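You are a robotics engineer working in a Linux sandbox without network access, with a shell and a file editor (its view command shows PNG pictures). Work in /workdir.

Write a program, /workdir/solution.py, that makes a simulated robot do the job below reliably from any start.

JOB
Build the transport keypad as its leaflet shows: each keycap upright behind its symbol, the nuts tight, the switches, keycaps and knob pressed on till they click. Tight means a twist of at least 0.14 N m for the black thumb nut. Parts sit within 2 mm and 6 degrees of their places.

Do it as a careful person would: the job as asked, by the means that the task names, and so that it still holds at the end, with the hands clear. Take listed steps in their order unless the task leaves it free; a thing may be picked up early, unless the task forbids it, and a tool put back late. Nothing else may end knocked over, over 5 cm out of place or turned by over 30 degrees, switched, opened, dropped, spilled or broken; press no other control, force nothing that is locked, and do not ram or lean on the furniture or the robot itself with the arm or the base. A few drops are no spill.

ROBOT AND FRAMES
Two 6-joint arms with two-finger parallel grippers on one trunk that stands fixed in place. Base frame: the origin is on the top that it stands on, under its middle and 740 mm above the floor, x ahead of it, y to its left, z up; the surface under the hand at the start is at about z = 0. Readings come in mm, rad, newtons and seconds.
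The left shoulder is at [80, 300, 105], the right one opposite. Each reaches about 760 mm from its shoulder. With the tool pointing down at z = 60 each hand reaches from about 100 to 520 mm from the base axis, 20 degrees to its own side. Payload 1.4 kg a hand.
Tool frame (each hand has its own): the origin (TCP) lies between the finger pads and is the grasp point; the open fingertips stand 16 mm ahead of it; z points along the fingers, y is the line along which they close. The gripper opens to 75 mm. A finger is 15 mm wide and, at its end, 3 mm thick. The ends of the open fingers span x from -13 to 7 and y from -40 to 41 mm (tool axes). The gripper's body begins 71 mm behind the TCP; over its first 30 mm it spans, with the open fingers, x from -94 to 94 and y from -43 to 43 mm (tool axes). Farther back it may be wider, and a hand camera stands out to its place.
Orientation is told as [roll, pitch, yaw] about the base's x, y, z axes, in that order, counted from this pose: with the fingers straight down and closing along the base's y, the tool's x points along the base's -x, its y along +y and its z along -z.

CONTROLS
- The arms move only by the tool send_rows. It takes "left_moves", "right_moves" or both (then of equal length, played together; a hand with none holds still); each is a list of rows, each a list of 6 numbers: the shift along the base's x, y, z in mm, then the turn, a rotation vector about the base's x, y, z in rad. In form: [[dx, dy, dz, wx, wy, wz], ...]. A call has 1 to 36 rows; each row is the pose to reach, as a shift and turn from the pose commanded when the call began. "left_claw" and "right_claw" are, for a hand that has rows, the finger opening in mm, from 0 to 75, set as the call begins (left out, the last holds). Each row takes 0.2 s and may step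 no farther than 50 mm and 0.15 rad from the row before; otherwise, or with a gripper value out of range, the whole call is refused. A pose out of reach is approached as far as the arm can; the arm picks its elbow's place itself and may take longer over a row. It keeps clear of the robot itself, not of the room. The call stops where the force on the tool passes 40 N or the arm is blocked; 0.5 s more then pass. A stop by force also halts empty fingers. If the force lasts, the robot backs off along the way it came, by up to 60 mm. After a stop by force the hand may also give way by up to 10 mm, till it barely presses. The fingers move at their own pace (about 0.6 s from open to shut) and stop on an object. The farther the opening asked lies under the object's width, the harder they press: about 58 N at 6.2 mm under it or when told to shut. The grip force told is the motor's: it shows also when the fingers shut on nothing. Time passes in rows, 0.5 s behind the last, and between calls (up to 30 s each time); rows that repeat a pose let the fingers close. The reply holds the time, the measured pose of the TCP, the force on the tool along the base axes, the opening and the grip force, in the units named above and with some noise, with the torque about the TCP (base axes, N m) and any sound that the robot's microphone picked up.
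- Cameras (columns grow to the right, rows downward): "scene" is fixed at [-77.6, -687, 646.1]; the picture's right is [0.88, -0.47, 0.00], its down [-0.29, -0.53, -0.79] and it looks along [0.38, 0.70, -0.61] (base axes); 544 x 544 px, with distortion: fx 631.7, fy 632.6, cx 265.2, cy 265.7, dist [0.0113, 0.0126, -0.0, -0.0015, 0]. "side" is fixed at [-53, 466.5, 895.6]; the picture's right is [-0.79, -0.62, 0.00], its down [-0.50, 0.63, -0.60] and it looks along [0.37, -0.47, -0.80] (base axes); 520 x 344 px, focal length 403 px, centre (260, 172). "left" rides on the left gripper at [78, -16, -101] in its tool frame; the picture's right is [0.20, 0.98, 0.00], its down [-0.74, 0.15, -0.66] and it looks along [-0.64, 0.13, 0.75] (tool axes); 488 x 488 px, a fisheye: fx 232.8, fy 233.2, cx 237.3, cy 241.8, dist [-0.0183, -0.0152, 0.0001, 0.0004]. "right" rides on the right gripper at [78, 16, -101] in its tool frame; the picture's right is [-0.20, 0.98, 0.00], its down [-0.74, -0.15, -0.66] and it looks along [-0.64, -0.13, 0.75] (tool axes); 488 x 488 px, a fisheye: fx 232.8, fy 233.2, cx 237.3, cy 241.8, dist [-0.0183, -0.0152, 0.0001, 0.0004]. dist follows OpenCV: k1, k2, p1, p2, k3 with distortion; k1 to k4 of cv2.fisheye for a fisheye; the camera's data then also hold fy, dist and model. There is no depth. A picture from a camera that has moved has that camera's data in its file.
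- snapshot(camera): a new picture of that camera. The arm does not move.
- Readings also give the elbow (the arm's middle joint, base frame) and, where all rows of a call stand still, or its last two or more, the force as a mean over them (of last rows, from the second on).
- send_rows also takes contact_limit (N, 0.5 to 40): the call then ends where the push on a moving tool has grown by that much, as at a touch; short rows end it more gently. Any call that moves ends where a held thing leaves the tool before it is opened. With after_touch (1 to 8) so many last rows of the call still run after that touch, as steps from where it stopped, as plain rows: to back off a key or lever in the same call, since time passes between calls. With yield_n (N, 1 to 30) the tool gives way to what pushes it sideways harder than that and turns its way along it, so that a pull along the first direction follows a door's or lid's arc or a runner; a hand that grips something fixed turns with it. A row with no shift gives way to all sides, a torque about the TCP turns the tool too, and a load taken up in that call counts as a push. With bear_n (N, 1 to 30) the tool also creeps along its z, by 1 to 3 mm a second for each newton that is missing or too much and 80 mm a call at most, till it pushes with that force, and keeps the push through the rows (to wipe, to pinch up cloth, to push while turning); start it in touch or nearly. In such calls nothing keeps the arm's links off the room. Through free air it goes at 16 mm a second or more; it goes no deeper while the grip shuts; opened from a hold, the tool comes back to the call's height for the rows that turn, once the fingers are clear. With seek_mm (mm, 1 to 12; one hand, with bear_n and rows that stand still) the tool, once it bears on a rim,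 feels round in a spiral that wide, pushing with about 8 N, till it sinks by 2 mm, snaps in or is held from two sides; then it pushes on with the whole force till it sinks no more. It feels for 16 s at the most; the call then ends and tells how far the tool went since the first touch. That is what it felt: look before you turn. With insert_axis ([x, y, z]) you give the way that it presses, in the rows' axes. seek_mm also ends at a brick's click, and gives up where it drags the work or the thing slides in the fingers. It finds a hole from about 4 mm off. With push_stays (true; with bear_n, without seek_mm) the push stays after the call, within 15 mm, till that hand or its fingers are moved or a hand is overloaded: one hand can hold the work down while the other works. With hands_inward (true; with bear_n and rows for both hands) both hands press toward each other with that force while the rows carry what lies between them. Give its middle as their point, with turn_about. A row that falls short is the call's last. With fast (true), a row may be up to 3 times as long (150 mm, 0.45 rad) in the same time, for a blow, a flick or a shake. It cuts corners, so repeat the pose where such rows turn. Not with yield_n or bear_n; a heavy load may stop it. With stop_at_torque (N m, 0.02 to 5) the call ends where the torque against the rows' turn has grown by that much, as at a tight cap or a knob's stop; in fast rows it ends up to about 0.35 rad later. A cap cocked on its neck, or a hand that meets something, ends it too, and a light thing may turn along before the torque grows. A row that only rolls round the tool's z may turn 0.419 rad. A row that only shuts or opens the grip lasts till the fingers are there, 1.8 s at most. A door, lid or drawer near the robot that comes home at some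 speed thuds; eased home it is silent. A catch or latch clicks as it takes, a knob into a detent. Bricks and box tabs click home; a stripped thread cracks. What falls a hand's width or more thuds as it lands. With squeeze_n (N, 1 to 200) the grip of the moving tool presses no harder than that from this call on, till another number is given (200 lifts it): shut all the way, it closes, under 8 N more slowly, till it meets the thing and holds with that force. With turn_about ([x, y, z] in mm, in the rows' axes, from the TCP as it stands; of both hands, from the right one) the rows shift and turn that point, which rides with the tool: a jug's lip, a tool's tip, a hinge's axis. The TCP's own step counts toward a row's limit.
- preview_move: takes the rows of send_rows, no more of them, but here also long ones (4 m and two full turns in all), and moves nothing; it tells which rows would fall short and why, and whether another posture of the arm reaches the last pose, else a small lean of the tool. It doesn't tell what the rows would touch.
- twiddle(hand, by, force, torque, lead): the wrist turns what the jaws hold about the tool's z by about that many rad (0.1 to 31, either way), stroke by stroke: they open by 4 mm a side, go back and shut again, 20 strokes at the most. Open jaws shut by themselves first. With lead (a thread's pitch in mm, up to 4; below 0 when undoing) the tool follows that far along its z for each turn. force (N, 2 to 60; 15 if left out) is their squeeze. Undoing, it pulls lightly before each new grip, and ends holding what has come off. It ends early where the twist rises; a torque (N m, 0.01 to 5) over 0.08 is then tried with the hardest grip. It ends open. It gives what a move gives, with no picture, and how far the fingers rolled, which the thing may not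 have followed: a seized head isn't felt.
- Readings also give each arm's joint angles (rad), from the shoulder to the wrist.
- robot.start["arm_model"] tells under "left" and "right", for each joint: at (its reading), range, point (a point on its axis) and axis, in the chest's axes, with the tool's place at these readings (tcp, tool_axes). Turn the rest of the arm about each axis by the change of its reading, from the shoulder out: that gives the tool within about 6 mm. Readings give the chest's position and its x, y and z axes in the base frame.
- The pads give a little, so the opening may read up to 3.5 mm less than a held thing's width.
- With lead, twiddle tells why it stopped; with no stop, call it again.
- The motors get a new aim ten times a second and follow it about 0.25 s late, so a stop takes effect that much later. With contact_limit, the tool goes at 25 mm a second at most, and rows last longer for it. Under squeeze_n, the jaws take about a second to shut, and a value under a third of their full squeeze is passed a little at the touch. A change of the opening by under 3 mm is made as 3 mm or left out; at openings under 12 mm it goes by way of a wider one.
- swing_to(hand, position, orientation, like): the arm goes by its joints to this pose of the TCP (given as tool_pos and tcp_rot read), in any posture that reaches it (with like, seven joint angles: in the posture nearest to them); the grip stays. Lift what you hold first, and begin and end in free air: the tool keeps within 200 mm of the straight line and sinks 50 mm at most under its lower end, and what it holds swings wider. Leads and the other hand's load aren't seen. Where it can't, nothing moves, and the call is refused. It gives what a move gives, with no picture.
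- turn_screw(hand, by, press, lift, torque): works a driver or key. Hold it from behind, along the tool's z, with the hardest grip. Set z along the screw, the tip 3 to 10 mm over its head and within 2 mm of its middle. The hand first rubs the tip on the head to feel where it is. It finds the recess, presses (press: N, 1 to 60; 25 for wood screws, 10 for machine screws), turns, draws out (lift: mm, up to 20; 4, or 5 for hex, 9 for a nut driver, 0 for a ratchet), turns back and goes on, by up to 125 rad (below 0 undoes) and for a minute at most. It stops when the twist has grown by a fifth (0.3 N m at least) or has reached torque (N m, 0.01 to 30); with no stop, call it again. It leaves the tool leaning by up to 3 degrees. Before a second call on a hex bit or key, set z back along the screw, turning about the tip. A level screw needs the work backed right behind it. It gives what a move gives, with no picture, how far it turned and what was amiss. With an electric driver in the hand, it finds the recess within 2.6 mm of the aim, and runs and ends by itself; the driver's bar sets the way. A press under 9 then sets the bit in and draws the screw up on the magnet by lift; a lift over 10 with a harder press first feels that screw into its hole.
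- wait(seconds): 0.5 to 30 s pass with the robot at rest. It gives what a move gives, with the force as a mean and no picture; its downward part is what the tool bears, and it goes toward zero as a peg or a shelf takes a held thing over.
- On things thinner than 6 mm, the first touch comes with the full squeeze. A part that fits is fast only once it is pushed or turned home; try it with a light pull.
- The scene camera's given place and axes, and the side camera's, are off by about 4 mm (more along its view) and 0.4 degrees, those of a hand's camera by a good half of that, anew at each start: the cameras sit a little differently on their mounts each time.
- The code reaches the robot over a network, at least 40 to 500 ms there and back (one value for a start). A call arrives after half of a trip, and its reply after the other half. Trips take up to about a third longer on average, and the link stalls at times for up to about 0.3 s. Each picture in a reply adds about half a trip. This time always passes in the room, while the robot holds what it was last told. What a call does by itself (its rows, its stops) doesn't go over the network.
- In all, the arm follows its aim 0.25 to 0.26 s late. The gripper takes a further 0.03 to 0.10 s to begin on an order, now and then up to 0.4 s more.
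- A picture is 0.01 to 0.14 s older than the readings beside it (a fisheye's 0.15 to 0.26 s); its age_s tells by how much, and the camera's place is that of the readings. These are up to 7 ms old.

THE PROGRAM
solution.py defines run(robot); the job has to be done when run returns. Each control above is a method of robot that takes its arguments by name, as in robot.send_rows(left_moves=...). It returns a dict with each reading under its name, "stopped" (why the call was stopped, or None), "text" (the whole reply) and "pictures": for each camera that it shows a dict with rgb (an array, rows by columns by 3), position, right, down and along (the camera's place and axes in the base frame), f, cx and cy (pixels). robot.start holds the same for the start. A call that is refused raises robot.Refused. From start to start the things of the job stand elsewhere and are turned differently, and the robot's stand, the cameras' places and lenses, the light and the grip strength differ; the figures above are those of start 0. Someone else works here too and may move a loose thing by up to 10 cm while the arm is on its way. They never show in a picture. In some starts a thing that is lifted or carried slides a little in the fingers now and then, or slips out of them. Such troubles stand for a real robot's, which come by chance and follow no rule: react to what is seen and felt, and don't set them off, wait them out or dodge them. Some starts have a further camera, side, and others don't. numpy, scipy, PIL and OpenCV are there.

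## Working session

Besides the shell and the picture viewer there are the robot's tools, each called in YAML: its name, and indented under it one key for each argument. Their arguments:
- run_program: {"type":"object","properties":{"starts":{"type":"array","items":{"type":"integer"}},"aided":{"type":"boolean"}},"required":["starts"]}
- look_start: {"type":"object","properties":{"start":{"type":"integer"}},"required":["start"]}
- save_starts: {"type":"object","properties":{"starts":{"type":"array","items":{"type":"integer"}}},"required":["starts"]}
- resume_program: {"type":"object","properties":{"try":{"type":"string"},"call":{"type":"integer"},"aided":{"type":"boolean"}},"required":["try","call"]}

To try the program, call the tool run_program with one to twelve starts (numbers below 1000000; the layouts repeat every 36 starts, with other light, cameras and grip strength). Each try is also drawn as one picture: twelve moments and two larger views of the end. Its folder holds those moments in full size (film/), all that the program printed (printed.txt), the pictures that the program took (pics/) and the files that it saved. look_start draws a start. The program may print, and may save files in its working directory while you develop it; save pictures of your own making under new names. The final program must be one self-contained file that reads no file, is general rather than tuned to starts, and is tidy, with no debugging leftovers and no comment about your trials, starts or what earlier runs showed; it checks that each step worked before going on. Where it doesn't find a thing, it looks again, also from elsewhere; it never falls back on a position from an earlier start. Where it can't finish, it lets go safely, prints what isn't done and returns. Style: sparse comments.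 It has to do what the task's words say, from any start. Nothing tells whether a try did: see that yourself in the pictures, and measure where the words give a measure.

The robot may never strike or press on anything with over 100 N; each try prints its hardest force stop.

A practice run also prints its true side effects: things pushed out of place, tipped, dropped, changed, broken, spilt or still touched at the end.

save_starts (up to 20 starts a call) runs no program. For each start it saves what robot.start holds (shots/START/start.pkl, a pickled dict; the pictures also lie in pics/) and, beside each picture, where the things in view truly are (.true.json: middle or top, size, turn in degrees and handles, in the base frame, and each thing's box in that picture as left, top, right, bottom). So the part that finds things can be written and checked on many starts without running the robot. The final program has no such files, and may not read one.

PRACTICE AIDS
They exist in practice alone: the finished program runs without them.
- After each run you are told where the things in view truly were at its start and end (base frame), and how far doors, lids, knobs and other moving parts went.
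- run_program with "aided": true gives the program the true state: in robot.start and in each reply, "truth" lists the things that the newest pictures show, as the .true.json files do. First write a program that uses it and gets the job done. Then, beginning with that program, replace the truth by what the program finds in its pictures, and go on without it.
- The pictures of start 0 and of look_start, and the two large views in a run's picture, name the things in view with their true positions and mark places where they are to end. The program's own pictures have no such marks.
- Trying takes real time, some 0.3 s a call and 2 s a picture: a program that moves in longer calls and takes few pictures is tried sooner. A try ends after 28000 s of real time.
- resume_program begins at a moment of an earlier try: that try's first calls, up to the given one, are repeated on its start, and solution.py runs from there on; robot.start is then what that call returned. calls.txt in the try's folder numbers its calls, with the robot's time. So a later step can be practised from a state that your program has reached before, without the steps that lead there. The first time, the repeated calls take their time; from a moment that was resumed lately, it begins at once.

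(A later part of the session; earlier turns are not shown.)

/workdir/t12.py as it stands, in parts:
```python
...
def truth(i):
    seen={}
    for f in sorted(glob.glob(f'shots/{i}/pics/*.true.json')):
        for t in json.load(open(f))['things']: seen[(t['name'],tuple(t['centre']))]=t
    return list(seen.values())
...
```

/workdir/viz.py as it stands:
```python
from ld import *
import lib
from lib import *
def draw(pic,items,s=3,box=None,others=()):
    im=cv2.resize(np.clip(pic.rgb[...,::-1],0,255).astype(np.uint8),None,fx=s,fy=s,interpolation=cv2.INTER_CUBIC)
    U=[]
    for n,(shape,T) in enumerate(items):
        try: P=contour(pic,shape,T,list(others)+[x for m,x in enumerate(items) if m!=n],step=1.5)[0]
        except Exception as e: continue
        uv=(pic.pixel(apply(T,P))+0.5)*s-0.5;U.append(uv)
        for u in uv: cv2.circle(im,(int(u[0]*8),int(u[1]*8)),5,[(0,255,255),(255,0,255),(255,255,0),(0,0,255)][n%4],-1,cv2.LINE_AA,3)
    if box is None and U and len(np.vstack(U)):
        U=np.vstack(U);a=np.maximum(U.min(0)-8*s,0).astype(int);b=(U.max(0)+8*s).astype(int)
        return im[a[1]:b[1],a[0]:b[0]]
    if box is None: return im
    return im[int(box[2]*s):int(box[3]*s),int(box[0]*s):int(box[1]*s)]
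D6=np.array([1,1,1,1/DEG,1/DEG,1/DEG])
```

```bash
cd /workdir && cat src/g_see.py; cat t22.py; cat rig.py
```

```text
# ---------------------------------------------------------------- measuring

FLOOR = (.12, .12, .12, .002, .002, .002)
LYING = (10, 10, .1, .001, .001, .15)
NUDGED = (2, 2, 0, 0, 0, .05)


def tint(rgb):
    light = np.log(np.maximum(rgb, 0) + 10.)
    return light - light.mean(-1, keepdims=True)


def material(tints):
    return norm(tints[..., None, :] - tint(np.array([TABLE, WOOD, NAVY, GREEN]))).argmin(-1)


def colour_cast(pic):
    """How a camera tints the grey table top."""
    rgb = pic.rgb[20:240:3, 60:-60:3].reshape(-1, 3)
    tints, cast = tint(rgb[rgb.min(1) > 50]) - tint(TABLE), np.zeros(3)
    for radius in (0.2, 0.15, 0.1):
        cast = np.median(np.vstack([tints[norm(tints - cast) < radius], cast]), 0)
    return cast


class View:
    """One picture of a hand's camera, against which things are measured."""

    def __init__(self, arm, things, pic=None):
        self.arm, self.things, self.pic = arm, things, pic or arm.picture()

    @property
    def camera(self):
        return self.arm.pose @ self.arm.lens

    def scene(self, *without):
        to_camera = inv(self.camera)
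        return [(fingers(self.arm.width, 1.2), inv(self.arm.lens))] + [
            (t.shape, to_camera @ t.pose) for t in self.things if t.T is not None and t not in without]

    def accept(self, H, fit):
        blunt = inv(np.eye(6) + fit.info @ covariance(FLOOR))
        self.arm.belief.update(H, blunt @ fit.info, blunt @ fit.pull)

    def fit_fingers(self):
        Z, P = inv(self.arm.lens), self.arm.belief.P
        H = np.zeros((6, len(P)))
        H[:, self.arm.slot][:, 30:] = -carry(Z)
        fit = Fit(self.pic, fingers(self.arm.width), Z, H @ P @ H.T + covariance(FLOOR), ground=(150, 130, 100), reach=(8, 4, 2))
        if fit.score > 0.5:
            self.accept(H, fit)

    def fit(self, thing):
        Z = inv(self.camera) @ thing.pose
        H = thing.jacobian() - carry(Z) @ self.arm.camera_jacobian()
        S = H @ self.arm.belief.P @ H.T + covariance(FLOOR)
        doubt, others = np.sqrt(np.diag(S)) * np.repeat([1, thing.size[0] / 2], 3), self.scene(thing)
        start = search(self.pic, thing.shape, Z, np.clip(3 * doubt[:2].max(), 4, 16), others, TABLE)[1]
        tries = [(start, (3, 2, 2))]
        if thing.large and doubt.max() > 1.5:
            tries += [(T, (12, 8, 5, 3, 2)) for T in (start, Z)]
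        fit = max((Fit(self.pic, thing.shape, Z, S, others, TABLE, reach, T) for T, reach in tries), key=lambda f: f.count)
        step = untwist(inv(Z) @ fit.T)
        fit.surprise = step @ np.linalg.solve(S, step)
        return H, fit

    def see(self, thing, least=0.5):
        """Measure a thing at about the place where it is expected."""
        H, fit = self.fit(thing)
        if fit.score > least and fit.surprise > 30:
            thing.loosen(NUDGED)
            H, fit = self.fit(thing)
        if fit.score <= least or fit.count < 12 or fit.surprise > 60:
            return False
        self.accept(H, fit)
        return True

    def choose(self, thing, poses, spread, least):
        """Take the thing to lie at whichever of these poses fits best, if any does."""
        def merit(T):
            thing.put(T, spread)
            return self.fit(thing)[1].count

        thing.put(max(poses, key=merit), spread)
        if not self.see(thing, least):
            thing.T = None
        return thing.T is not None

    def overhead(self, z, grain, far):
        """The picture laid onto a level plane: places, colours, and colours and heights as expected."""
        C, steps = self.camera, np.arange(-far, far, grain)
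        P = np.stack(np.broadcast_arrays(C[0, 3] + steps, C[1, 3] + steps[:, None], z), -1)
        rays = unit(apply(inv(C), P))
        uv = self.pic.pixel(rays)
        depth, expected = np.full(P.shape[:2], np.inf), np.full(P.shape, -1.)
        k = self.pic.inside(uv) & (norm(P - C[:3, 3]) < np.hypot(far, C[2, 3]))
        depth[k], expected[k], _ = cast(self.scene(), rays[k], TABLE)
        height = np.maximum(C[2, 3] + (rays @ C[2, :3]) * depth, 0)
        return P, self.pic.sample(uv), expected, np.where(expected[..., 0] < 0, np.inf, height)

    def find_large(self, thing, z, spread, within=np.inf):
        """Look for a thing's rectangle where its colour shows unexplained."""
        P, rgb, expected, height = self.overhead(z, 4, 480)
        own = material(tint(thing.shape[0].colours[-1]))
        evidence = np.where(material(tint(rgb) - self.arm.cast) == own, material(tint(expected)) != own, -1.) * (height < z + 2)
        steps = np.arange(-10 - thing.size[0] // 6, 11 + thing.size[0] // 6) * 4
        best = 0.4, None
        for yaw in np.arange(-90, 90, 3) * DEG:
            edge = (abs(np.stack(np.meshgrid(steps, steps), -1) @ rz(yaw)[:2, :2]) - thing.size[:2] / 2).max(-1)
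            inner, outer = edge < 0, (edge > 4) & (edge < 16)
            match = cv2.filter2D(evidence, -1, (inner / inner.sum() - outer / outer.sum()) / 2, borderType=cv2.BORDER_CONSTANT)
            if match.max() > best[0] and abs(yaw) < within:
                best = match.max(), at(*P.reshape(-1, 3)[match.argmax(), :2], z * (z > BASE_TOP), yaw)
        if best[1] is None:
            return False
        return self.choose(thing, best[1] @ at(yaw=np.array([0, np.pi])[:1 + (within > np.pi)]), spread, 0.55)

    def spots(self):
        """Places, best first, where something small shows that is not known."""
        P, rgb, _, height = self.overhead(16, 2, 330)
        light = np.log(rgb + 10.) - np.log(cv2.medianBlur(rgb.astype(np.uint8), 25) + 10.)
        odd = norm(light - 0.7 * light.mean(-1, keepdims=True)) * ~ndimage.binary_dilation(height > TRAY_TOP + 1, iterations=2)
        odd = ndimage.gaussian_filter(np.minimum(odd, 0.35), 2.5)
        peaks = (odd == ndimage.maximum_filter(odd, 11)) & (odd > 0.1)
        return P[peaks][np.argsort(-odd[peaks])]

    def off_colour(self, thing, T):
        """How far the picture's colours lie from those of a thing at T."""
        Z, steps = inv(self.camera) @ T, np.linspace(-6, 6, 9)
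        rays = unit(apply(Z, np.stack(np.broadcast_arrays(steps, steps[:, None], min(thing.size[2], 15) - 1), -1))).reshape(-1, 3)
        _, colour, owner = cast([(thing.shape, Z), (fingers(self.arm.width, 1.2), inv(self.arm.lens))], rays)
        k = (owner == 0) & ~np.isnan(colour[:, 0])
        if k.sum() < 50:
            return np.inf
        rgb = self.pic.sample(self.pic.pixel(rays[None, k]))[0]
        shade = np.log((rgb + 10).mean() / (colour[k] + 10).mean())
        return norm((tint(rgb) - self.arm.cast - tint(colour[k])).mean(0)) + 0.15 * max(abs(shade) - 0.3, 0)

    def find_small(self, parts, ground):
        """Try each kind of part on every unexplained spot."""
        kinds = {part.kind: part for part in parts}.values()
        for x, y, _ in self.spots()[:16]:
            if all(part.T is not None for part in parts):
                break
            T, guesses, others = at(x, y, ground(x, y)), [], self.scene()
            off = [self.off_colour(part, T) for part in kinds]
            for part in (p for p, o in zip(kinds, off) if o < min(min(off) + 0.12, 0.35)):
                yaws = np.arange(0, 2 * np.pi / part.turns - 0.01, np.pi / 8)
                Z = max((search(self.pic, part.shape, Z, 6, others, TABLE) for Z in inv(self.camera) @ T @ at(yaw=yaws)), key=lambda m: m[0])[1]
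                fit = Fit(self.pic, part.shape, Z, (3, 3, 1, .01, .01, .2), others, TABLE, (3, 2, 2))
                pose = self.camera @ fit.T
                guesses.append((fit.score - 1.5 * self.off_colour(part, pose), part.kind, at(*pose[:2, 3], T[2, 3], yaw_of(pose))))
            merit, kind, T = max(guesses, key=lambda g: g[0], default=(0, None, None))
            missing = [part for part in parts if part.kind == kind and part.T is None]
            if missing and merit > 0.35:
                self.choose(missing[0], [T], LYING, 0.5)

from viz import *
import sys,time,glob
from t12 import truth
np.set_printoptions(precision=1,suppress=True,linewidth=200)
class FR: pass
def play(st,seq=((0,2),(0,3),(0,7),(1,2),(1,3),(1,7),(0,5),(1,5),(0,4),(1,4)),verbose=False):
    S=pickle.load(open(f'runs/015_start{st}/survey.pkl','rb'));r=FR();r.start=dict(S[0][0]['reply'],pictures=dict(left=S[0][0]['pic'],right=S[1][0]['pic']))
    b=Belief();A=[Arm(r,b,n) for n in('left','right')]
    rack,tray,base,board,plate=big=[Thing(b,'rack',tray_shape((-65,65))),Thing(b,'tray',tray_shape(())),Thing(b,'base',base_shape()),Thing(b,'board',board_shape()),Thing(b,'plate',plate_shape())]
    parts=[Thing(b,'nut',nut_shape(),24) for _ in range(2)]+[Thing(b,'switch',switch_shape(),4) for _ in range(7)]+[Thing(b,k,cap_shape(*c),{'white':4,'red':4,'purple':2}.get(k,1)) for k,c in CAPS.items()]+[Thing(b,'knob',knob_shape(),24)]
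    th=big+parts
    def ground(x,y): return 8 if any(t.T is not None and (abs(apply(inv(t.T),(x,y,0)))[:2]<(150,130)).all() for t in(rack,tray)) else 0
    for k in(0,1): View(A[k],th,Picture(S[k][0]['pic'])).fit_fingers();A[k].cast=colour_cast(Picture(S[k][2]['pic']))
    log=[];t0=time.process_time()
    for k,n in seq:
        a=A[k];a.take(S[k][n]['reply']);a.play=S[k][n]['play'];v=View(a,th,Picture(S[k][n]['pic']));before=[t.T is None for t in th]
        fails=[]
        for t in th:
            if t.T is not None:
                H,f=v.fit(t)
                if f.count>12 and f.score>.3 or verbose:
                    if not v.see(t): fails.append('%s:%.2f/%d/%d'%(t.kind,f.score,f.count,f.surprise))
        own=(rack,tray)[k]
        if own.T is None: v.find_large(own,8,LYING,.7)
        if own.T is not None:
            if base.T is None: v.find_large(base,13,LYING)
            if k==0 and board.T is None: v.find_large(board,18,(10,10,8,.2,.12,.1))
            if k==0 and plate.T is None and board.T is not None: v.find_large(plate,19.6,(10,10,.3,.004,.004,.1))
            v.find_small(parts,ground)
        log.append('%s%d+%s'%('LR'[k],n,''.join(t.kind[:2] for t,x in zip(th,before) if x and t.T is not None))+(' !'+','.join(fails) if fails else ''))
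    T=truth(st%36);err=[]
    for t in th:
        if t.T is None: err.append(t.kind+' MISSING');continue
        c=[x for x in T if t.kind in x['name'].split() and (t.kind!='switch' or x['size'][0]<30)]
        if not c: continue
        x=min(c,key=lambda x:norm(np.array(x['centre'][:2])-t.T[:2,3]));d=norm(np.array(x['centre'][:2])-apply(t.T,(0,0,7.7 if t is board else 0))[:2]);y=wrap(yaw_of(t.T)-x['yaw']*DEG,2*np.pi/t.turns)/DEG*(t.turns<9)
        if d>3 or abs(y)>3 or t is board and abs(tilt_of(t.T)/DEG-x['tilt'])>2: err.append('%s d%.0f y%.0f t%.0f'%(t.kind,d,y,tilt_of(t.T)/DEG))
    print(st,'%.0fs'%(time.process_time()-t0),' '.join(log),'\n    ERR',err,flush=True)
    return b,A,th
if __name__=='__main__':
    for st in map(int,sys.argv[1:]): play(st)
# development harness: logging, overlays, checkpoints
import sys,os,pickle,time;sys.path.insert(0,'/workdir')
import lib
from lib import *
from viz import draw,D6
np.set_printoptions(precision=2,suppress=True,linewidth=220)
class Tap:
    def __init__(s,robot): s.r=robot;s.start=robot.start;s.n=0;s.Refused=robot.Refused;s.log=[('start',{},robot.start)];s.f=open('out.txt','w');s.t=0
    def __getattr__(s,k):
        def call(**kw):
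            r=getattr(s.r,k)(**kw);s.n+=1;s.log.append((k,kw,r));s.t=r.get('time',s.t);return r
        return call
    def say(s,*a): print('[%d t%.0f]'%(s.n,s.t),*a,file=s.f,flush=True)
TAP=None
def say(*a): TAP.say(*a)
def extra(r): return [l for l in r['text'].split('\n') if not l.startswith(('left_','right_','time','chest','right joints','left joints'))]
def tap(robot):
    global TAP
    TAP=Tap(robot);os.makedirs('ov',exist_ok=True)
    take=Arm.take
    def take2(s,r):
        take(s,r);P=s.pose;k,kw,_=TAP.log[-1]
        o={a:b for a,b in kw.items() if 'moves' not in a};n=len(kw.get(s.name+'_moves',[]))
        say(s.name[0],k[:4],n,o or '',P[:3,3],'yaw%.1f tilt%.1f'%(yaw_of(P@se3(DOWN,(0,0,0)))/DEG,tilt_of(P)/DEG),'F',np.array(r.get(s.name+'_mean force',r[s.name+'_force'])),'Tz',r[s.name+'_ft_torque'][2],'w',s.width,r[s.name+'_grip_force'],*extra(r));return r
    Arm.take=take2
    fit=View.fit
    def fit2(s,th):
        t0=time.process_time();H,f=fit(s,th);Z=inv(s.camera)@th.pose
        say('  fit',th.kind,'%.2f %d'%(f.score,f.count),untwist(inv(Z)@f.T)*D6,'sd',np.sqrt(np.diag(H@s.arm.belief.P@H.T))[:3],'%.2fs'%(time.process_time()-t0))
        if not hasattr(s,'drawn'): s.drawn=[];VIEWS.append(s);s.n=TAP.n;s.state=dict(q=s.arm.q.copy(),play=s.arm.play.copy(),width=s.arm.width,name=s.arm.name,lens=s.arm.lens,C=s.camera)
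        s.drawn.append((th.kind,f.T,f.score,f.count));s.all=[(t.kind,inv(s.camera)@t.pose) for t in s.things if t.T is not None]
        return H,f
    View.fit=fit2
    return TAP
VIEWS=[]
def finish():
    pickle.dump([dict(n=v.n,pic=dict(v.pic.__dict__,rgb=v.pic.rgb.astype(np.uint8),ids=None),drawn=v.drawn,all=v.all,**v.state) for v in VIEWS],open('views.pkl','wb'))
    pickle.dump([(k,kw,{a:b for a,b in r.items() if a!='pictures' or k=='start'}) for k,kw,r in TAP.log],open('calls.pkl','wb'))
def save(name,state):
    arms=[m for m in state['belief'].members if isinstance(m,Arm)]
    for a in arms: a.robot=None
    pickle.dump(state,open(name+'.pkl','wb'));say('CHECKPOINT',name)
    for a in arms: a.robot=TAP
def load(path):
    st=pickle.load(open(path,'rb'))
    for a in st['belief'].members:
        if isinstance(a,Arm): a.robot=TAP
    return st
```

```bash
cd /workdir; cat test_b.py; cat t12.py; cat viz.py; cat show.py; cat lay0.py
```

```text
import sys; sys.path.insert(0,'/workdir')
from rig import *
START=int(os.getcwd().split('start')[-1]) if 'start' in os.getcwd() else 0
def run(robot):
  robot=tap(robot);say(os.getcwd())
  try:
    b=Belief();L,R=Arm(robot,b,'left'),Arm(robot,b,'right');th=[]
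    def mk(kind,shape,T,sp): t=Thing(b,kind,shape);t.put(T,sp);th.append(t);return t
    flat=(3,3,.1,.001,.001,.03)
    base=mk('base',base_shape(),at(314,-1,0,154*DEG),flat)
    tray=mk('tray',tray_shape(()),at(335,-285,0,-4*DEG),flat)
    rack=mk('rack',tray_shape((-65,65)),at(341,267,0,0),flat)
    plate=mk('plate',plate_shape(),at(379,267,19.5,-90*DEG),(3,3,.2,.002,.002,.03))
    board=mk('board',board_shape(),se3(rz(162*DEG)@ry(-5*DEG),(488,269,13)),(4,4,4,.05,.05,.03))
    nuts=[mk('nut',nut_shape(),at(x,y,8),flat) for x,y in((437,-205),(436,-249))]
    sw=[mk('switch',switch_shape(),at(x,y,8,a*DEG),flat) for x,y,a in((291,351,0),(291,295,0),(291,239,0),(291,183,0),(231,323,0),(242,282,-15),(231,211,0))]
    caps=[mk(k,cap_shape(*CAPS[k]),at(x,y,8,a*DEG),flat) for k,(x,y,a) in zip(CAPS,((252,-225,-94),(320,-257,-94),(252,-343,-21),(312,-369,-94),(343,-199,-34),(248,-280,-94),(316,-313,-94)))]
    knob=mk('knob',knob_shape(),at(406,-350,8),flat)
    ST=dict(belief=b,L=L,R=R,th=th)
    for a in(L,R): say('fingers',View(a,th,Picture(robot.start['pictures'][a.name])).fit_fingers().score)
    def look(a,*ts):
        v=View(a,th);return [v.see(t) for t in ts]
    for T in (down(400,290,100),down(450,280,70),down(400,260,70,1.4),down(330,250,90,-.6)):
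        L.move(T,hold=2);look(L,plate,board)
    look(L,*sw)
    for T in (down(330,60,90,-.6),down(290,-10,70,-2.)):
        L.move(T,hold=2);look(L,base)
    L.move(down(300,300,120))
    for T,ts in ((down(350,-280,120),[tray,*caps,*nuts]),(down(330,-60,110,.3),[base]),(down(290,40,70,1.5),[base]),(down(330,0,60,-.45),[base])):
        R.move(T,hold=2);look(R,*ts)
    G=lambda x,y,z,yaw: base.pose@down(x,y,z,yaw)
    R.move(G(0,0,13+TIP+25,np.pi),claw=55,hold=2);look(R,base)
    R.move(G(0,0,13+TIP+2,np.pi),step=10);R.settle(G(0,0,13+TIP+1,np.pi),1,1)
    R.stay(5,claw=0)
    base.put(inv(R.pose)@base.pose,(1,1,1,.02,.02,.03),R)
    goal=at(265,-10,0,180*DEG)
    R.move(up(R.pose,25),up(goal,25)@inv(base.T),step=15,hold=2)
    R.press(up(goal,-3)@inv(base.T),step=5,hold=2)
    P=base.pose;R.stay(4,claw=55);base.put(at(P[0,3],P[1,3],0,yaw_of(P)),flat)
    R.move(up(R.pose,50),hold=2);look(R,base);say('base',untwist(base.pose)*D6)
    R.move(down(300,-300,120))
    def lower(arm,part,seat,entry,end,span=0,across=.5):
        G=lambda z:base.pose@at(z=z)@seat@inv(part.T)
        arm.settle(G(entry+3),across,1.5,span)
        z=arm.miss(G(0))[1]
        while True:
            z-=2.5 if z>entry-5 else 5
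            arm.steer(G(z),(.9,.9,0));off=untwist(inv(base.pose@seat)@part.pose)*D6;say('   off',off,'aim z %.1f'%z)
            if off[2]-z>9 or z<end-6: return off[2]<end+2
    for part,seat,below in((board,at(z=BOSS_TOP+BOARD),BOARD+3),(plate,at(z=BOSS_TOP+BOARD+SPACER+PLATE),PLATE+2.5)):
        g=down(10 if part is board else 0,0,-below+TIP,np.pi)
        L.move(up(L.pose,20),down(300,300,90),up(part.pose@g,30),claw=68,hold=2);look(L,part)
        L.move(up(part.pose@g,1),step=10,hold=2);L.settle(part.pose@g,1.5,1)
        L.stay(6,claw=0,squeeze_n=30)
        part.put(inv(L.pose)@part.pose,(1,2,1,.04,.04,.03),L)
        L.move(up(L.pose,45),down(330,200,75),base.pose@at(0,-35,34)@seat@inv(part.T),hold=2);look(L,part,base)
        entry=STUD_TOP+1.6-seat[2,3]
        for k in range(4):
            L.move(base.pose@at(0,0,entry+6)@seat@inv(part.T),hold=2);look(L,part,base)
            if lower(L,part,seat,entry,0,115,.8): break
        else: return
        L.steer(L.pose);L.stay(4,claw=64);part.put(seat,(.5,.5,.5,.005,.005,.005),base)
        L.move(up(L.pose,40),hold=2);look(L,base,part);say('on base',untwist(part.T)*D6)
    L.move(down(300,300,100))
    save('c1',ST)
    nut=nuts[0];g=down(0,0,5+TIP)
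    R.move(up(nut.pose@g,25),claw=40,hold=2);look(R,nut,nuts[1],knob)
    R.move(up(nut.pose@g,1),step=10);R.settle(nut.pose@g,.7,.7);look(R,nut)
    R.stay(6,claw=0,squeeze_n=20)
    T=inv(R.pose)@nut.pose;T[1,3]=0;nut.put(T,(.7,.2,.5,.01,.01,.001),R);look(R,nut)
    a0,a1=np.pi+2.2,np.pi-.6
    seat=at(-115,0,27,a0)
    R.move(up(R.pose,45),base.pose@at(z=23)@seat@inv(nut.T),hold=2);look(R,nut,base,plate)
    lower(R,nut,seat,13,0)
    look(R,nut,base,plate)
    save('c2',ST)
    h=(inv(base.pose)@R.pose)[2,3]
    G=lambda a,z:base.pose@down(-115,0,z,a)
    for k in range(8):
        R.steer(G(a0,h-4),hold=0)
        for a in np.linspace(a0,a1,3)[1:]:
            R.press(G(a,h-4),stop_at_torque=.2)
        P=inv(base.pose)@R.pose;say('stroke',k,P[:3,3]-(-115,0,TIP+5))
        R.steer(R.pose);R.stay(3,claw=34)
        if k==0: nut.put(at(-115,0,P[2,3]-TIP-5),(.3,.3,2,.005,.005,.001),base)
        b.loosen(nut.slot,(0,0,1,0,0,0));b.loosen(base.slot,(1,1,0,0,0,.01))
        h=nut.T[2,3]+TIP+5
        R.move(G(a0,h));look(R,base,plate,nut);say('nut',nut.T[:3,3],'base',untwist(base.pose)*D6);h=nut.T[2,3]+TIP+5
        R.settle(G(a0,h),.7,1);R.stay(5,claw=0,squeeze_n=20)
    R.stay(3,claw=34);R.move(up(R.pose,40))
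  finally: finish()
import json,glob,numpy as np,cv2,pickle
from mont import mont
def truth(i):
    seen={}
    for f in sorted(glob.glob(f'shots/{i}/pics/*.true.json')):
        for t in json.load(open(f))['things']: seen[(t['name'],tuple(t['centre']))]=t
    return list(seen.values())
if __name__=='__main__':
  ims=[]
  for i in range(36):
    T=truth(i);g=lambda n:[t for t in T if n in t['name']]
    f=lambda t:'%4d %4d %4d y%4d t%2d z%d-%d'%(*t['centre'],t['yaw'],t['tilt'],*t['foot_top_z'])
    print(i,'base',f(g('base')[0])[:21],'| board',f(g('board')[0]) if g('board') else None,'| plate',f(g('plate')[0]) if g('plate') else None,len(T),[(t['name'],t['tilt'],t['foot_top_z']) for t in T if t['size'][0]<40 and (t['tilt'] or t['foot_top_z'][0]!=8)],set(t['name'] for t in T if not any(k in t['name'] for k in('base','board','plate','switch','nut','grey','blue','green','white'))) or '')
    im=np.full((260,440,3),255,np.uint8);P=lambda x,y:(int(220-y/3),int(230-x/3))
    for y in(300,-300): cv2.circle(im,P(60,y),10,(0,0,0),1);cv2.circle(im,P(60,y),int(455/3),(200,200,200),1)
    cv2.circle(im,P(0,0),17,(0,0,0),1)
    for t in T:
        a=np.radians(t['yaw']);R=np.array([[np.cos(a),-np.sin(a)],[np.sin(a),np.cos(a)]]);s=np.array(t['size'][:2])/2
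        pts=[P(*(R@(s*k)+t['centre'][:2])) for k in((1,1),(-1,1),(-1,-1),(1,-1))]
        c=(200,0,0) if 'base' in t['name'] else (0,150,0) if 'board' in t['name'] else (0,0,200) if 'switch'==t['name'][-6:] else (0,0,0) if 'nut' in t['name'] else (120,120,120)
        cv2.polylines(im,[np.array(pts)],True,c,1)
        if s[0]>50: cv2.circle(im,P(*(R@(83,0)+t['centre'][:2])),3,c,-1)
    cv2.putText(im,str(i),(3,250),0,0.6,(0,0,0),1);cv2.rectangle(im,(0,0),(439,259),(0,0,0),1);ims.append(im)
  mont(ims,'v/a.png',5,0.9)
from ld import *
import lib
from lib import *
def draw(pic,items,s=3,box=None,others=()):
    im=cv2.resize(np.clip(pic.rgb[...,::-1],0,255).astype(np.uint8),None,fx=s,fy=s,interpolation=cv2.INTER_CUBIC)
    U=[]
    for n,(shape,T) in enumerate(items):
        try: P=contour(pic,shape,T,list(others)+[x for m,x in enumerate(items) if m!=n],step=1.5)[0]
        except Exception as e: continue
        uv=(pic.pixel(apply(T,P))+0.5)*s-0.5;U.append(uv)
        for u in uv: cv2.circle(im,(int(u[0]*8),int(u[1]*8)),5,[(0,255,255),(255,0,255),(255,255,0),(0,0,255)][n%4],-1,cv2.LINE_AA,3)
    if box is None and U and len(np.vstack(U)):
        U=np.vstack(U);a=np.maximum(U.min(0)-8*s,0).astype(int);b=(U.max(0)+8*s).astype(int)
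        return im[a[1]:b[1],a[0]:b[0]]
    if box is None: return im
    return im[int(box[2]*s):int(box[3]*s),int(box[0]*s):int(box[1]*s)]
D6=np.array([1,1,1,1/DEG,1/DEG,1/DEG])
# show.py RUN[:START] n1 n2 ... : overlays of the fits in the views taken at those calls
from viz import *
import sys,glob
def shape_of(kind):
    if kind in CAPS: return cap_shape(*CAPS[kind])
    return tray_shape((-65,65) if kind=='rack' else ()) if kind in('rack','tray') else getattr(lib,kind+'_shape')()
def run_dir(run):
    a=str(run).split(':')
    return sorted(glob.glob(f'/workdir/runs/{int(a[0]):03d}_'+('start'+a[1] if a[1:] else '*')))[0]
def load_views(run):
    V=pickle.load(open(run_dir(run)+'/views.pkl','rb'))
    for v in V:
        p=Picture.__new__(Picture);p.__dict__.update(v['pic']);p.rgb=p.rgb.astype(np.float32);v['pic']=p
    return V
if __name__=='__main__':
    a=sys.argv[1:];s=2;box=(0,488,0,400);cols=2;plain=False
    while a[0][0]=='-':
        o=a.pop(0)
        if o=='-z': s=4;box=(160,320,130,290);cols=3
        if o=='-s': s=1.3;cols=3
        if o=='-p': plain=True
    V={v['n']:v for v in load_views(a[0])};ims=[]
    for n in a[1:]:
        v=V[int(n)];kinds=[d[0] for d in v['drawn']]
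        ims.append(draw(v['pic'],[] if plain else [(shape_of(d[0]),d[1]) for d in v['drawn']],s,box,[(fingers(v['width'],1.2),inv(v['lens']))]+[(shape_of(k),T) for k,T in v['all'] if k not in kinds]))
    mont(ims,'/workdir/v/a.png',min(cols,len(ims)),labels=a[1:])
from rig import *
START=int(os.getcwd().split('start')[-1]) if 'start' in os.getcwd() else 0
def setup(robot):
    b=Belief();L,R=Arm(robot,b,'left'),Arm(robot,b,'right');th=[]
    def mk(kind,shape,T,sp): t=Thing(b,kind,shape);t.put(T,sp);th.append(t);return t
    flat=(3,3,.1,.001,.001,.03)
    base=mk('base',base_shape(),at(314,-1,0,154*DEG),flat)
    tray=mk('tray',tray_shape(()),at(335,-285,0,-4*DEG),flat)
    rack=mk('rack',tray_shape((-65,65)),at(341,267,0,0),flat)
    plate=mk('plate',plate_shape(),at(379,267,19.5,-90*DEG),(3,3,.2,.002,.002,.03))
    board=mk('board',board_shape(),se3(rz(162*DEG)@ry(-5*DEG),(488,269,13)),(4,4,4,.05,.05,.03))
    flat=(1,1,.1,.001,.001,.03)
    nuts=[mk('nut',nut_shape(),at(x,y,8),flat) for x,y in((437,-205),(436,-249))]
    sw=[mk('switch',switch_shape(),at(x,y,8,a*DEG),flat) for x,y,a in((291,351,0),(291,295,0),(291,239,0),(291,183,0),(231,323,0),(242,282,-15),(231,211,0))]
    caps=[mk(k,cap_shape(*CAPS[k]),at(x,y,8,a*DEG),flat if i<4 else (3,3,.1,.001,.001,.03)) for i,(k,(x,y,a)) in enumerate(zip(CAPS,((252,-225,-94),(320,-257,-94),(252,-343,-21),(312,-369,-94),(343,-199,-34),(248,-280,-94),(316,-313,-94))))]
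    knob=mk('knob',knob_shape(),at(407,-349,8),(3,3,.1,.001,.001,.03))
    for a in(L,R): say('fingers',View(a,th,Picture(robot.start['pictures'][a.name])).fit_fingers().score)
    return dict(belief=b,L=L,R=R,th=th)
```

View /workdir/start0/pics/000_scene.png

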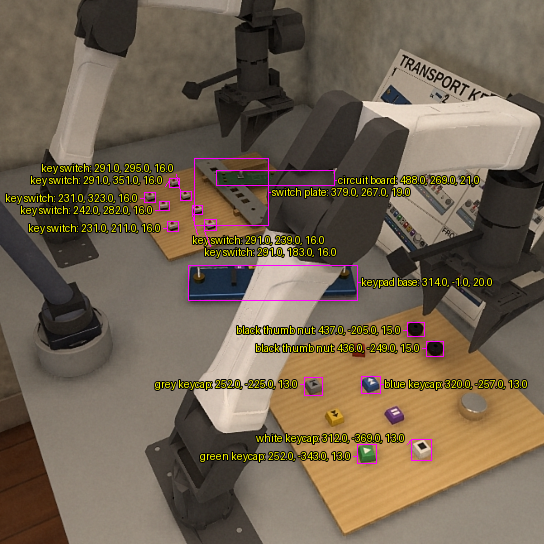

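View /workdir/start0/pics/000_side.png

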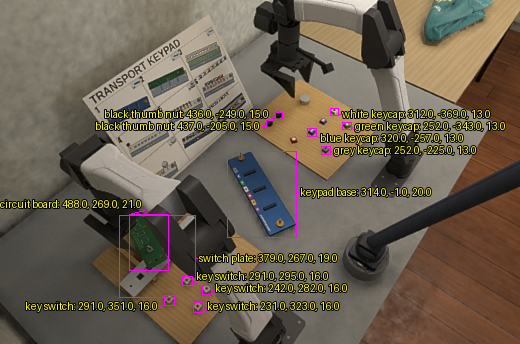

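```bash
cd /workdir && python3 t12.py | cut -c1-200; cat ld.py mont.py; python3 -c "
from t12 import truth
for t in truth(0): print(t)"
```

```text
0 base  314   -1   20 y 154  | board  488  269   21 y 162 t 5 z0-43 | plate  379  267   19 y -90 t 0 z18-20 16 [] 
1 base  208   39   20 y-148  | board  380  420   26 y  92 t 7 z0-52 | plate  324  336   19 y -92 t 0 z18-20 16 [] 
2 base  260  135   20 y 167  | board  467  428   28 y  50 t 1 z16-39 | plate  372  373   19 y -88 t 0 z18-20 16 [] 
3 base  318  105   20 y-170  | board  450  441   26 y-133 t 7 z0-52 | plate  385  346   19 y -90 t 0 z18-20 16 [] 
4 base  320   48   20 y-176  | board  476  454   27 y -86 t 0 z18-37 | plate  374  396   19 y -87 t 0 z18-20 16 [] 
5 base  341   34   20 y   8  | board  430  503   29 y -58 t 2 z17-40 | plate  385  391   19 y -91 t 0 z18-20 16 [] 
6 base  241 -171   20 y -46  | board  451  203   25 y 179 t11 z0-50 | plate  328  117   19 y -90 t 0 z18-20 16 [] 
7 base  359   35   20 y  -8  | board  338  379   26 y -88 t19 z8-44 | plate  377  372   19 y -87 t 0 z18-20 16 [] 
8 base  304 -189   20 y -12  | board  509  225   20 y-136 t 5 z0-39 | plate  377  185   19 y -86 t 0 z18-20 16 [] 
9 base  356   99   20 y -19  | board  422  421   29 y -85 t 2 z18-39 | plate  373  377   19 y -92 t 0 z18-20 16 [] 
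10 base  249   18   20 y  -7  | board  426  433   26 y-161 t13 z0-53 | plate  319  349   19 y -88 t 0 z18-20 16 [] 
11 base  340   48   20 y -26  | board  422  443   28 y  98 t12 z0-56 | plate  379  333   19 y -87 t 0 z18-20 16 [] 
12 base  290  132   20 y-154  | board  466  629   23 y  50 t 6 z0-47 | plate  378  516   19 y -94 t 0 z18-20 16 [] 
13 base  225   36   20 y -18  | board  386  398   26 y  69 t 7 z0-51 | plate  329  298   19 y -88 t 0 z18-20 16 [] 
14 base  346   51   20 y -35  | board  413  473   29 y -54 t 2 z17-41 | plate  374  368   19 y -89 t 0 z18-20 16 [] 
15 base  304  130   20 y-157  | board  401  593   29 y  86 t 0 z20-39 | plate  371  501   19 y -94 t 0 z18-20 16 [] 
16 base  306   25   20 y -14  | board  459  333   28 y  14 t14 z0-55 | plate  374  284   19 y -88 t 0 z18-20 16 [] 
17 base  330   35   20 y -15  | board  455  389   28 y   8 t 1 z16-40 | plate  377  313   19 y -87 t 0 z18-20 16 [] 
18 base  266   55   20 y -12  | board  416  381   29 y 115 t 1 z18-40 | plate  381  363   19 y -93 t 0 z18-20 16 [] 
19 base  309   23   20 y 175  | board  390  424   28 y 137 t 1 z16-41 | plate  331  349   19 y -89 t 0 z18-20 16 [] 
20 base  317   51   20 y-171  | board  422  327   29 y 110 t 1 z18-40 | plate  374  318   19 y -90 t 0 z18-20 16 [] 
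21 base  285 -177   20 y-166  | board  423  174   26 y-135 t17 z0-53 | plate  325  134   19 y -87 t 0 z18-20 16 [] 
22 base  346   87   20 y-139  | board  355  500   28 y  96 t 8 z0-57 | plate  378  366   19 y -89 t 0 z18-20 16 [] 
23 base  220   62   20 y -28  | board  460  466   26 y  29 t 7 z0-51 | plate  335  387   19 y -89 t 0 z18-20 16 [] {'red keycap'}
24 base  287   50   20 y -22  | board  511  434   24 y -45 t 7 z0-49 | plate  380  389   19 y -90 t 0 z18-20 16 [] 
25 base  395   69   20 y -60  | board  433  389   29 y  66 t 2 z17-40 | plate  378  356   19 y -91 t 0 z18-20 16 [] 
26 base  364   35   20 y-176  | board  504  418   25 y   8 t11 z0-50 | plate  379  338   19 y -94 t 0 z18-20 16 [] 
27 base  324 -175   20 y 176  | board  415  216   29 y 113 t 2 z18-40 | plate  380  162   19 y -88 t 0 z18-20 16 [] 
28 base  330   42   20 y -29  | board  386  475   29 y -75 t 0 z20-39 | plate  376  373   19 y -89 t 0 z18-20 16 [] 
29 base  260   88   20 y 158  | board  484  438   24 y-165 t10 z0-49 | plate  373  385   19 y -78 t 0 z18-20 16 [] 
30 base  256   24   20 y  -6  | board  483  430   27 y -95 t 0 z18-37 | plate  380  369   19 y -88 t 0 z18-20 16 [] 
31 base  239   92   20 y 140  | board  416  475   23 y 178 t 6 z0-45 | plate  323  366   19 y -91 t 0 z18-20 16 [] 
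32 base  298   81   20 y  13  | board  446  415   28 y 173 t 1 z16-41 | plate  380  336   19 y -89 t 0 z18-20 16 [] 
33 base  258 -149   20 y 174  | board  503  213   25 y -48 t 7 z0-49 | plate  379  167   19 y -90 t 0 z18-20 16 [] 
34 base  324   89   20 y  14  | board  472  422   26 y   3 t11 z0-52 | plate  376  385   19 y -93 t 0 z18-20 16 [] 
35 base  338   67   20 y-175  | board  500  355   21 y 164 t 5 z0-42 | plate  379  367   19 y -90 t 0 z18-20 16 [] 
import pickle,cv2,numpy as np
from mont import mont
np.set_printoptions(precision=2,suppress=True,linewidth=200)
def snaps(run,name='log.pkl'):
    import glob
    d=glob.glob(f'/workdir/runs/{run:03d}_*')[0]
    L=pickle.load(open(d+'/'+name,'rb'))
    return [dict(e[2]['pictures'][e[1]],hand=e[1],rd=e[3]) for e in L if e[0]=='snap']
def crop(p,x0,x1,y0,y1,s):
    im=p['rgb'] if isinstance(p,dict) else p
    return cv2.resize(im[y0:y1,x0:x1,::-1].copy(),None,fx=s,fy=s,interpolation=cv2.INTER_CUBIC)
import cv2,numpy as np,sys,os
def mont(files,out,cols,scale=1,labels=None):
    ims=[]
    for i,f in enumerate(files):
        im=cv2.imread(f) if isinstance(f,str) else f
        if im is None: continue
        if scale!=1: im=cv2.resize(im,None,fx=scale,fy=scale,interpolation=cv2.INTER_CUBIC if scale>1 else cv2.INTER_AREA)
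        im=im.copy()
        cv2.putText(im,str(labels[i]) if labels else (f[-28:] if isinstance(f,str) else str(i)),(3,14),0,0.45,(0,255,255),1)
        ims.append(im)
    H=max(i.shape[0] for i in ims);W=max(i.shape[1] for i in ims)
    rows=(len(ims)+cols-1)//cols
    M=np.zeros((rows*H,cols*W,3),np.uint8)
    for k,im in enumerate(ims):
        M[k//cols*H:k//cols*H+im.shape[0],k%cols*W:k%cols*W+im.shape[1]]=im
    cv2.imwrite(out,M)
if __name__=='__main__':
    mont(sys.argv[4:],sys.argv[1],int(sys.argv[2]),float(sys.argv[3]))
{'name': 'keypad base', 'centre': [314.0, -1.0, 20.0], 'size': [262.0, 75.0, 40.0], 'yaw': 154.0, 'tilt': 0, 'foot_top_z': [0.0, 40.0], 'box': [227, 151, 296, 237]}
{'name': 'circuit board', 'centre': [488.0, 269.0, 21.0], 'size': [256.0, 50.0, 19.0], 'yaw': 162.0, 'tilt': 5, 'foot_top_z': [0.0, 43.0], 'box': [129, 214, 168, 270]}
{'name': 'switch plate', 'centre': [379.0, 267.0, 19.0], 'size': [256.0, 50.0, 2.0], 'yaw': -90.0, 'tilt': 0, 'foot_top_z': [18.0, 20.0], 'box': [119, 215, 195, 297]}
{'name': 'black thumb nut', 'centre': [437.0, -205.0, 15.0], 'size': [22.0, 22.0, 13.0], 'yaw': 101.0, 'tilt': 0, 'foot_top_z': [8.0, 21.0], 'box': [266, 120, 273, 127]}
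{'name': 'black thumb nut', 'centre': [436.0, -249.0, 15.0], 'size': [22.0, 22.0, 13.0], 'yaw': 99.0, 'tilt': 0, 'foot_top_z': [8.0, 21.0], 'box': [275, 112, 282, 119]}
{'name': 'key switch', 'centre': [291.0, 351.0, 16.0], 'size': [16.0, 16.0, 15.0], 'yaw': -90.0, 'tilt': 0, 'foot_top_z': [8.0, 23.0], 'box': [164, 295, 174, 305]}
{'name': 'key switch', 'centre': [291.0, 295.0, 16.0], 'size': [16.0, 16.0, 15.0], 'yaw': -90.0, 'tilt': 0, 'foot_top_z': [8.0, 23.0], 'box': [182, 276, 192, 285]}
{'name': 'key switch', 'centre': [291.0, 239.0, 16.0], 'size': [16.0, 16.0, 15.0], 'yaw': -90.0, 'tilt': 0, 'foot_top_z': [8.0, 23.0]}
{'name': 'key switch', 'centre': [291.0, 183.0, 16.0], 'size': [16.0, 16.0, 15.0], 'yaw': -90.0, 'tilt': 0, 'foot_top_z': [8.0, 23.0]}
{'name': 'key switch', 'centre': [231.0, 323.0, 16.0], 'size': [16.0, 16.0, 15.0], 'yaw': -90.0, 'tilt': 0, 'foot_top_z': [8.0, 23.0], 'box': [193, 302, 203, 312]}
{'name': 'key switch', 'centre': [242.0, 282.0, 16.0], 'size': [16.0, 16.0, 15.0], 'yaw': 165.0, 'tilt': 0, 'foot_top_z': [8.0, 23.0], 'box': [202, 285, 211, 294]}
{'name': 'key switch', 'centre': [231.0, 211.0, 16.0], 'size': [16.0, 16.0, 15.0], 'yaw': -90.0, 'tilt': 0, 'foot_top_z': [8.0, 23.0]}
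{'name': 'grey keycap', 'centre': [252.0, -225.0, 13.0], 'size': [18.0, 18.0, 10.0], 'yaw': -94.0, 'tilt': 0, 'foot_top_z': [8.0, 19.0], 'box': [321, 146, 330, 154]}
{'name': 'blue keycap', 'centre': [320.0, -257.0, 13.0], 'size': [18.0, 18.0, 10.0], 'yaw': -94.0, 'tilt': 0, 'foot_top_z': [8.0, 19.0], 'box': [307, 128, 316, 136]}
{'name': 'green keycap', 'centre': [252.0, -343.0, 13.0], 'size': [18.0, 18.0, 10.0], 'yaw': -21.0, 'tilt': 0, 'foot_top_z': [8.0, 19.0], 'box': [342, 122, 351, 129]}
{'name': 'white keycap', 'centre': [312.0, -369.0, 13.0], 'size': [18.0, 18.0, 10.0], 'yaw': -94.0, 'tilt': 0, 'foot_top_z': [8.0, 19.0], 'box': [330, 108, 338, 115]}
```

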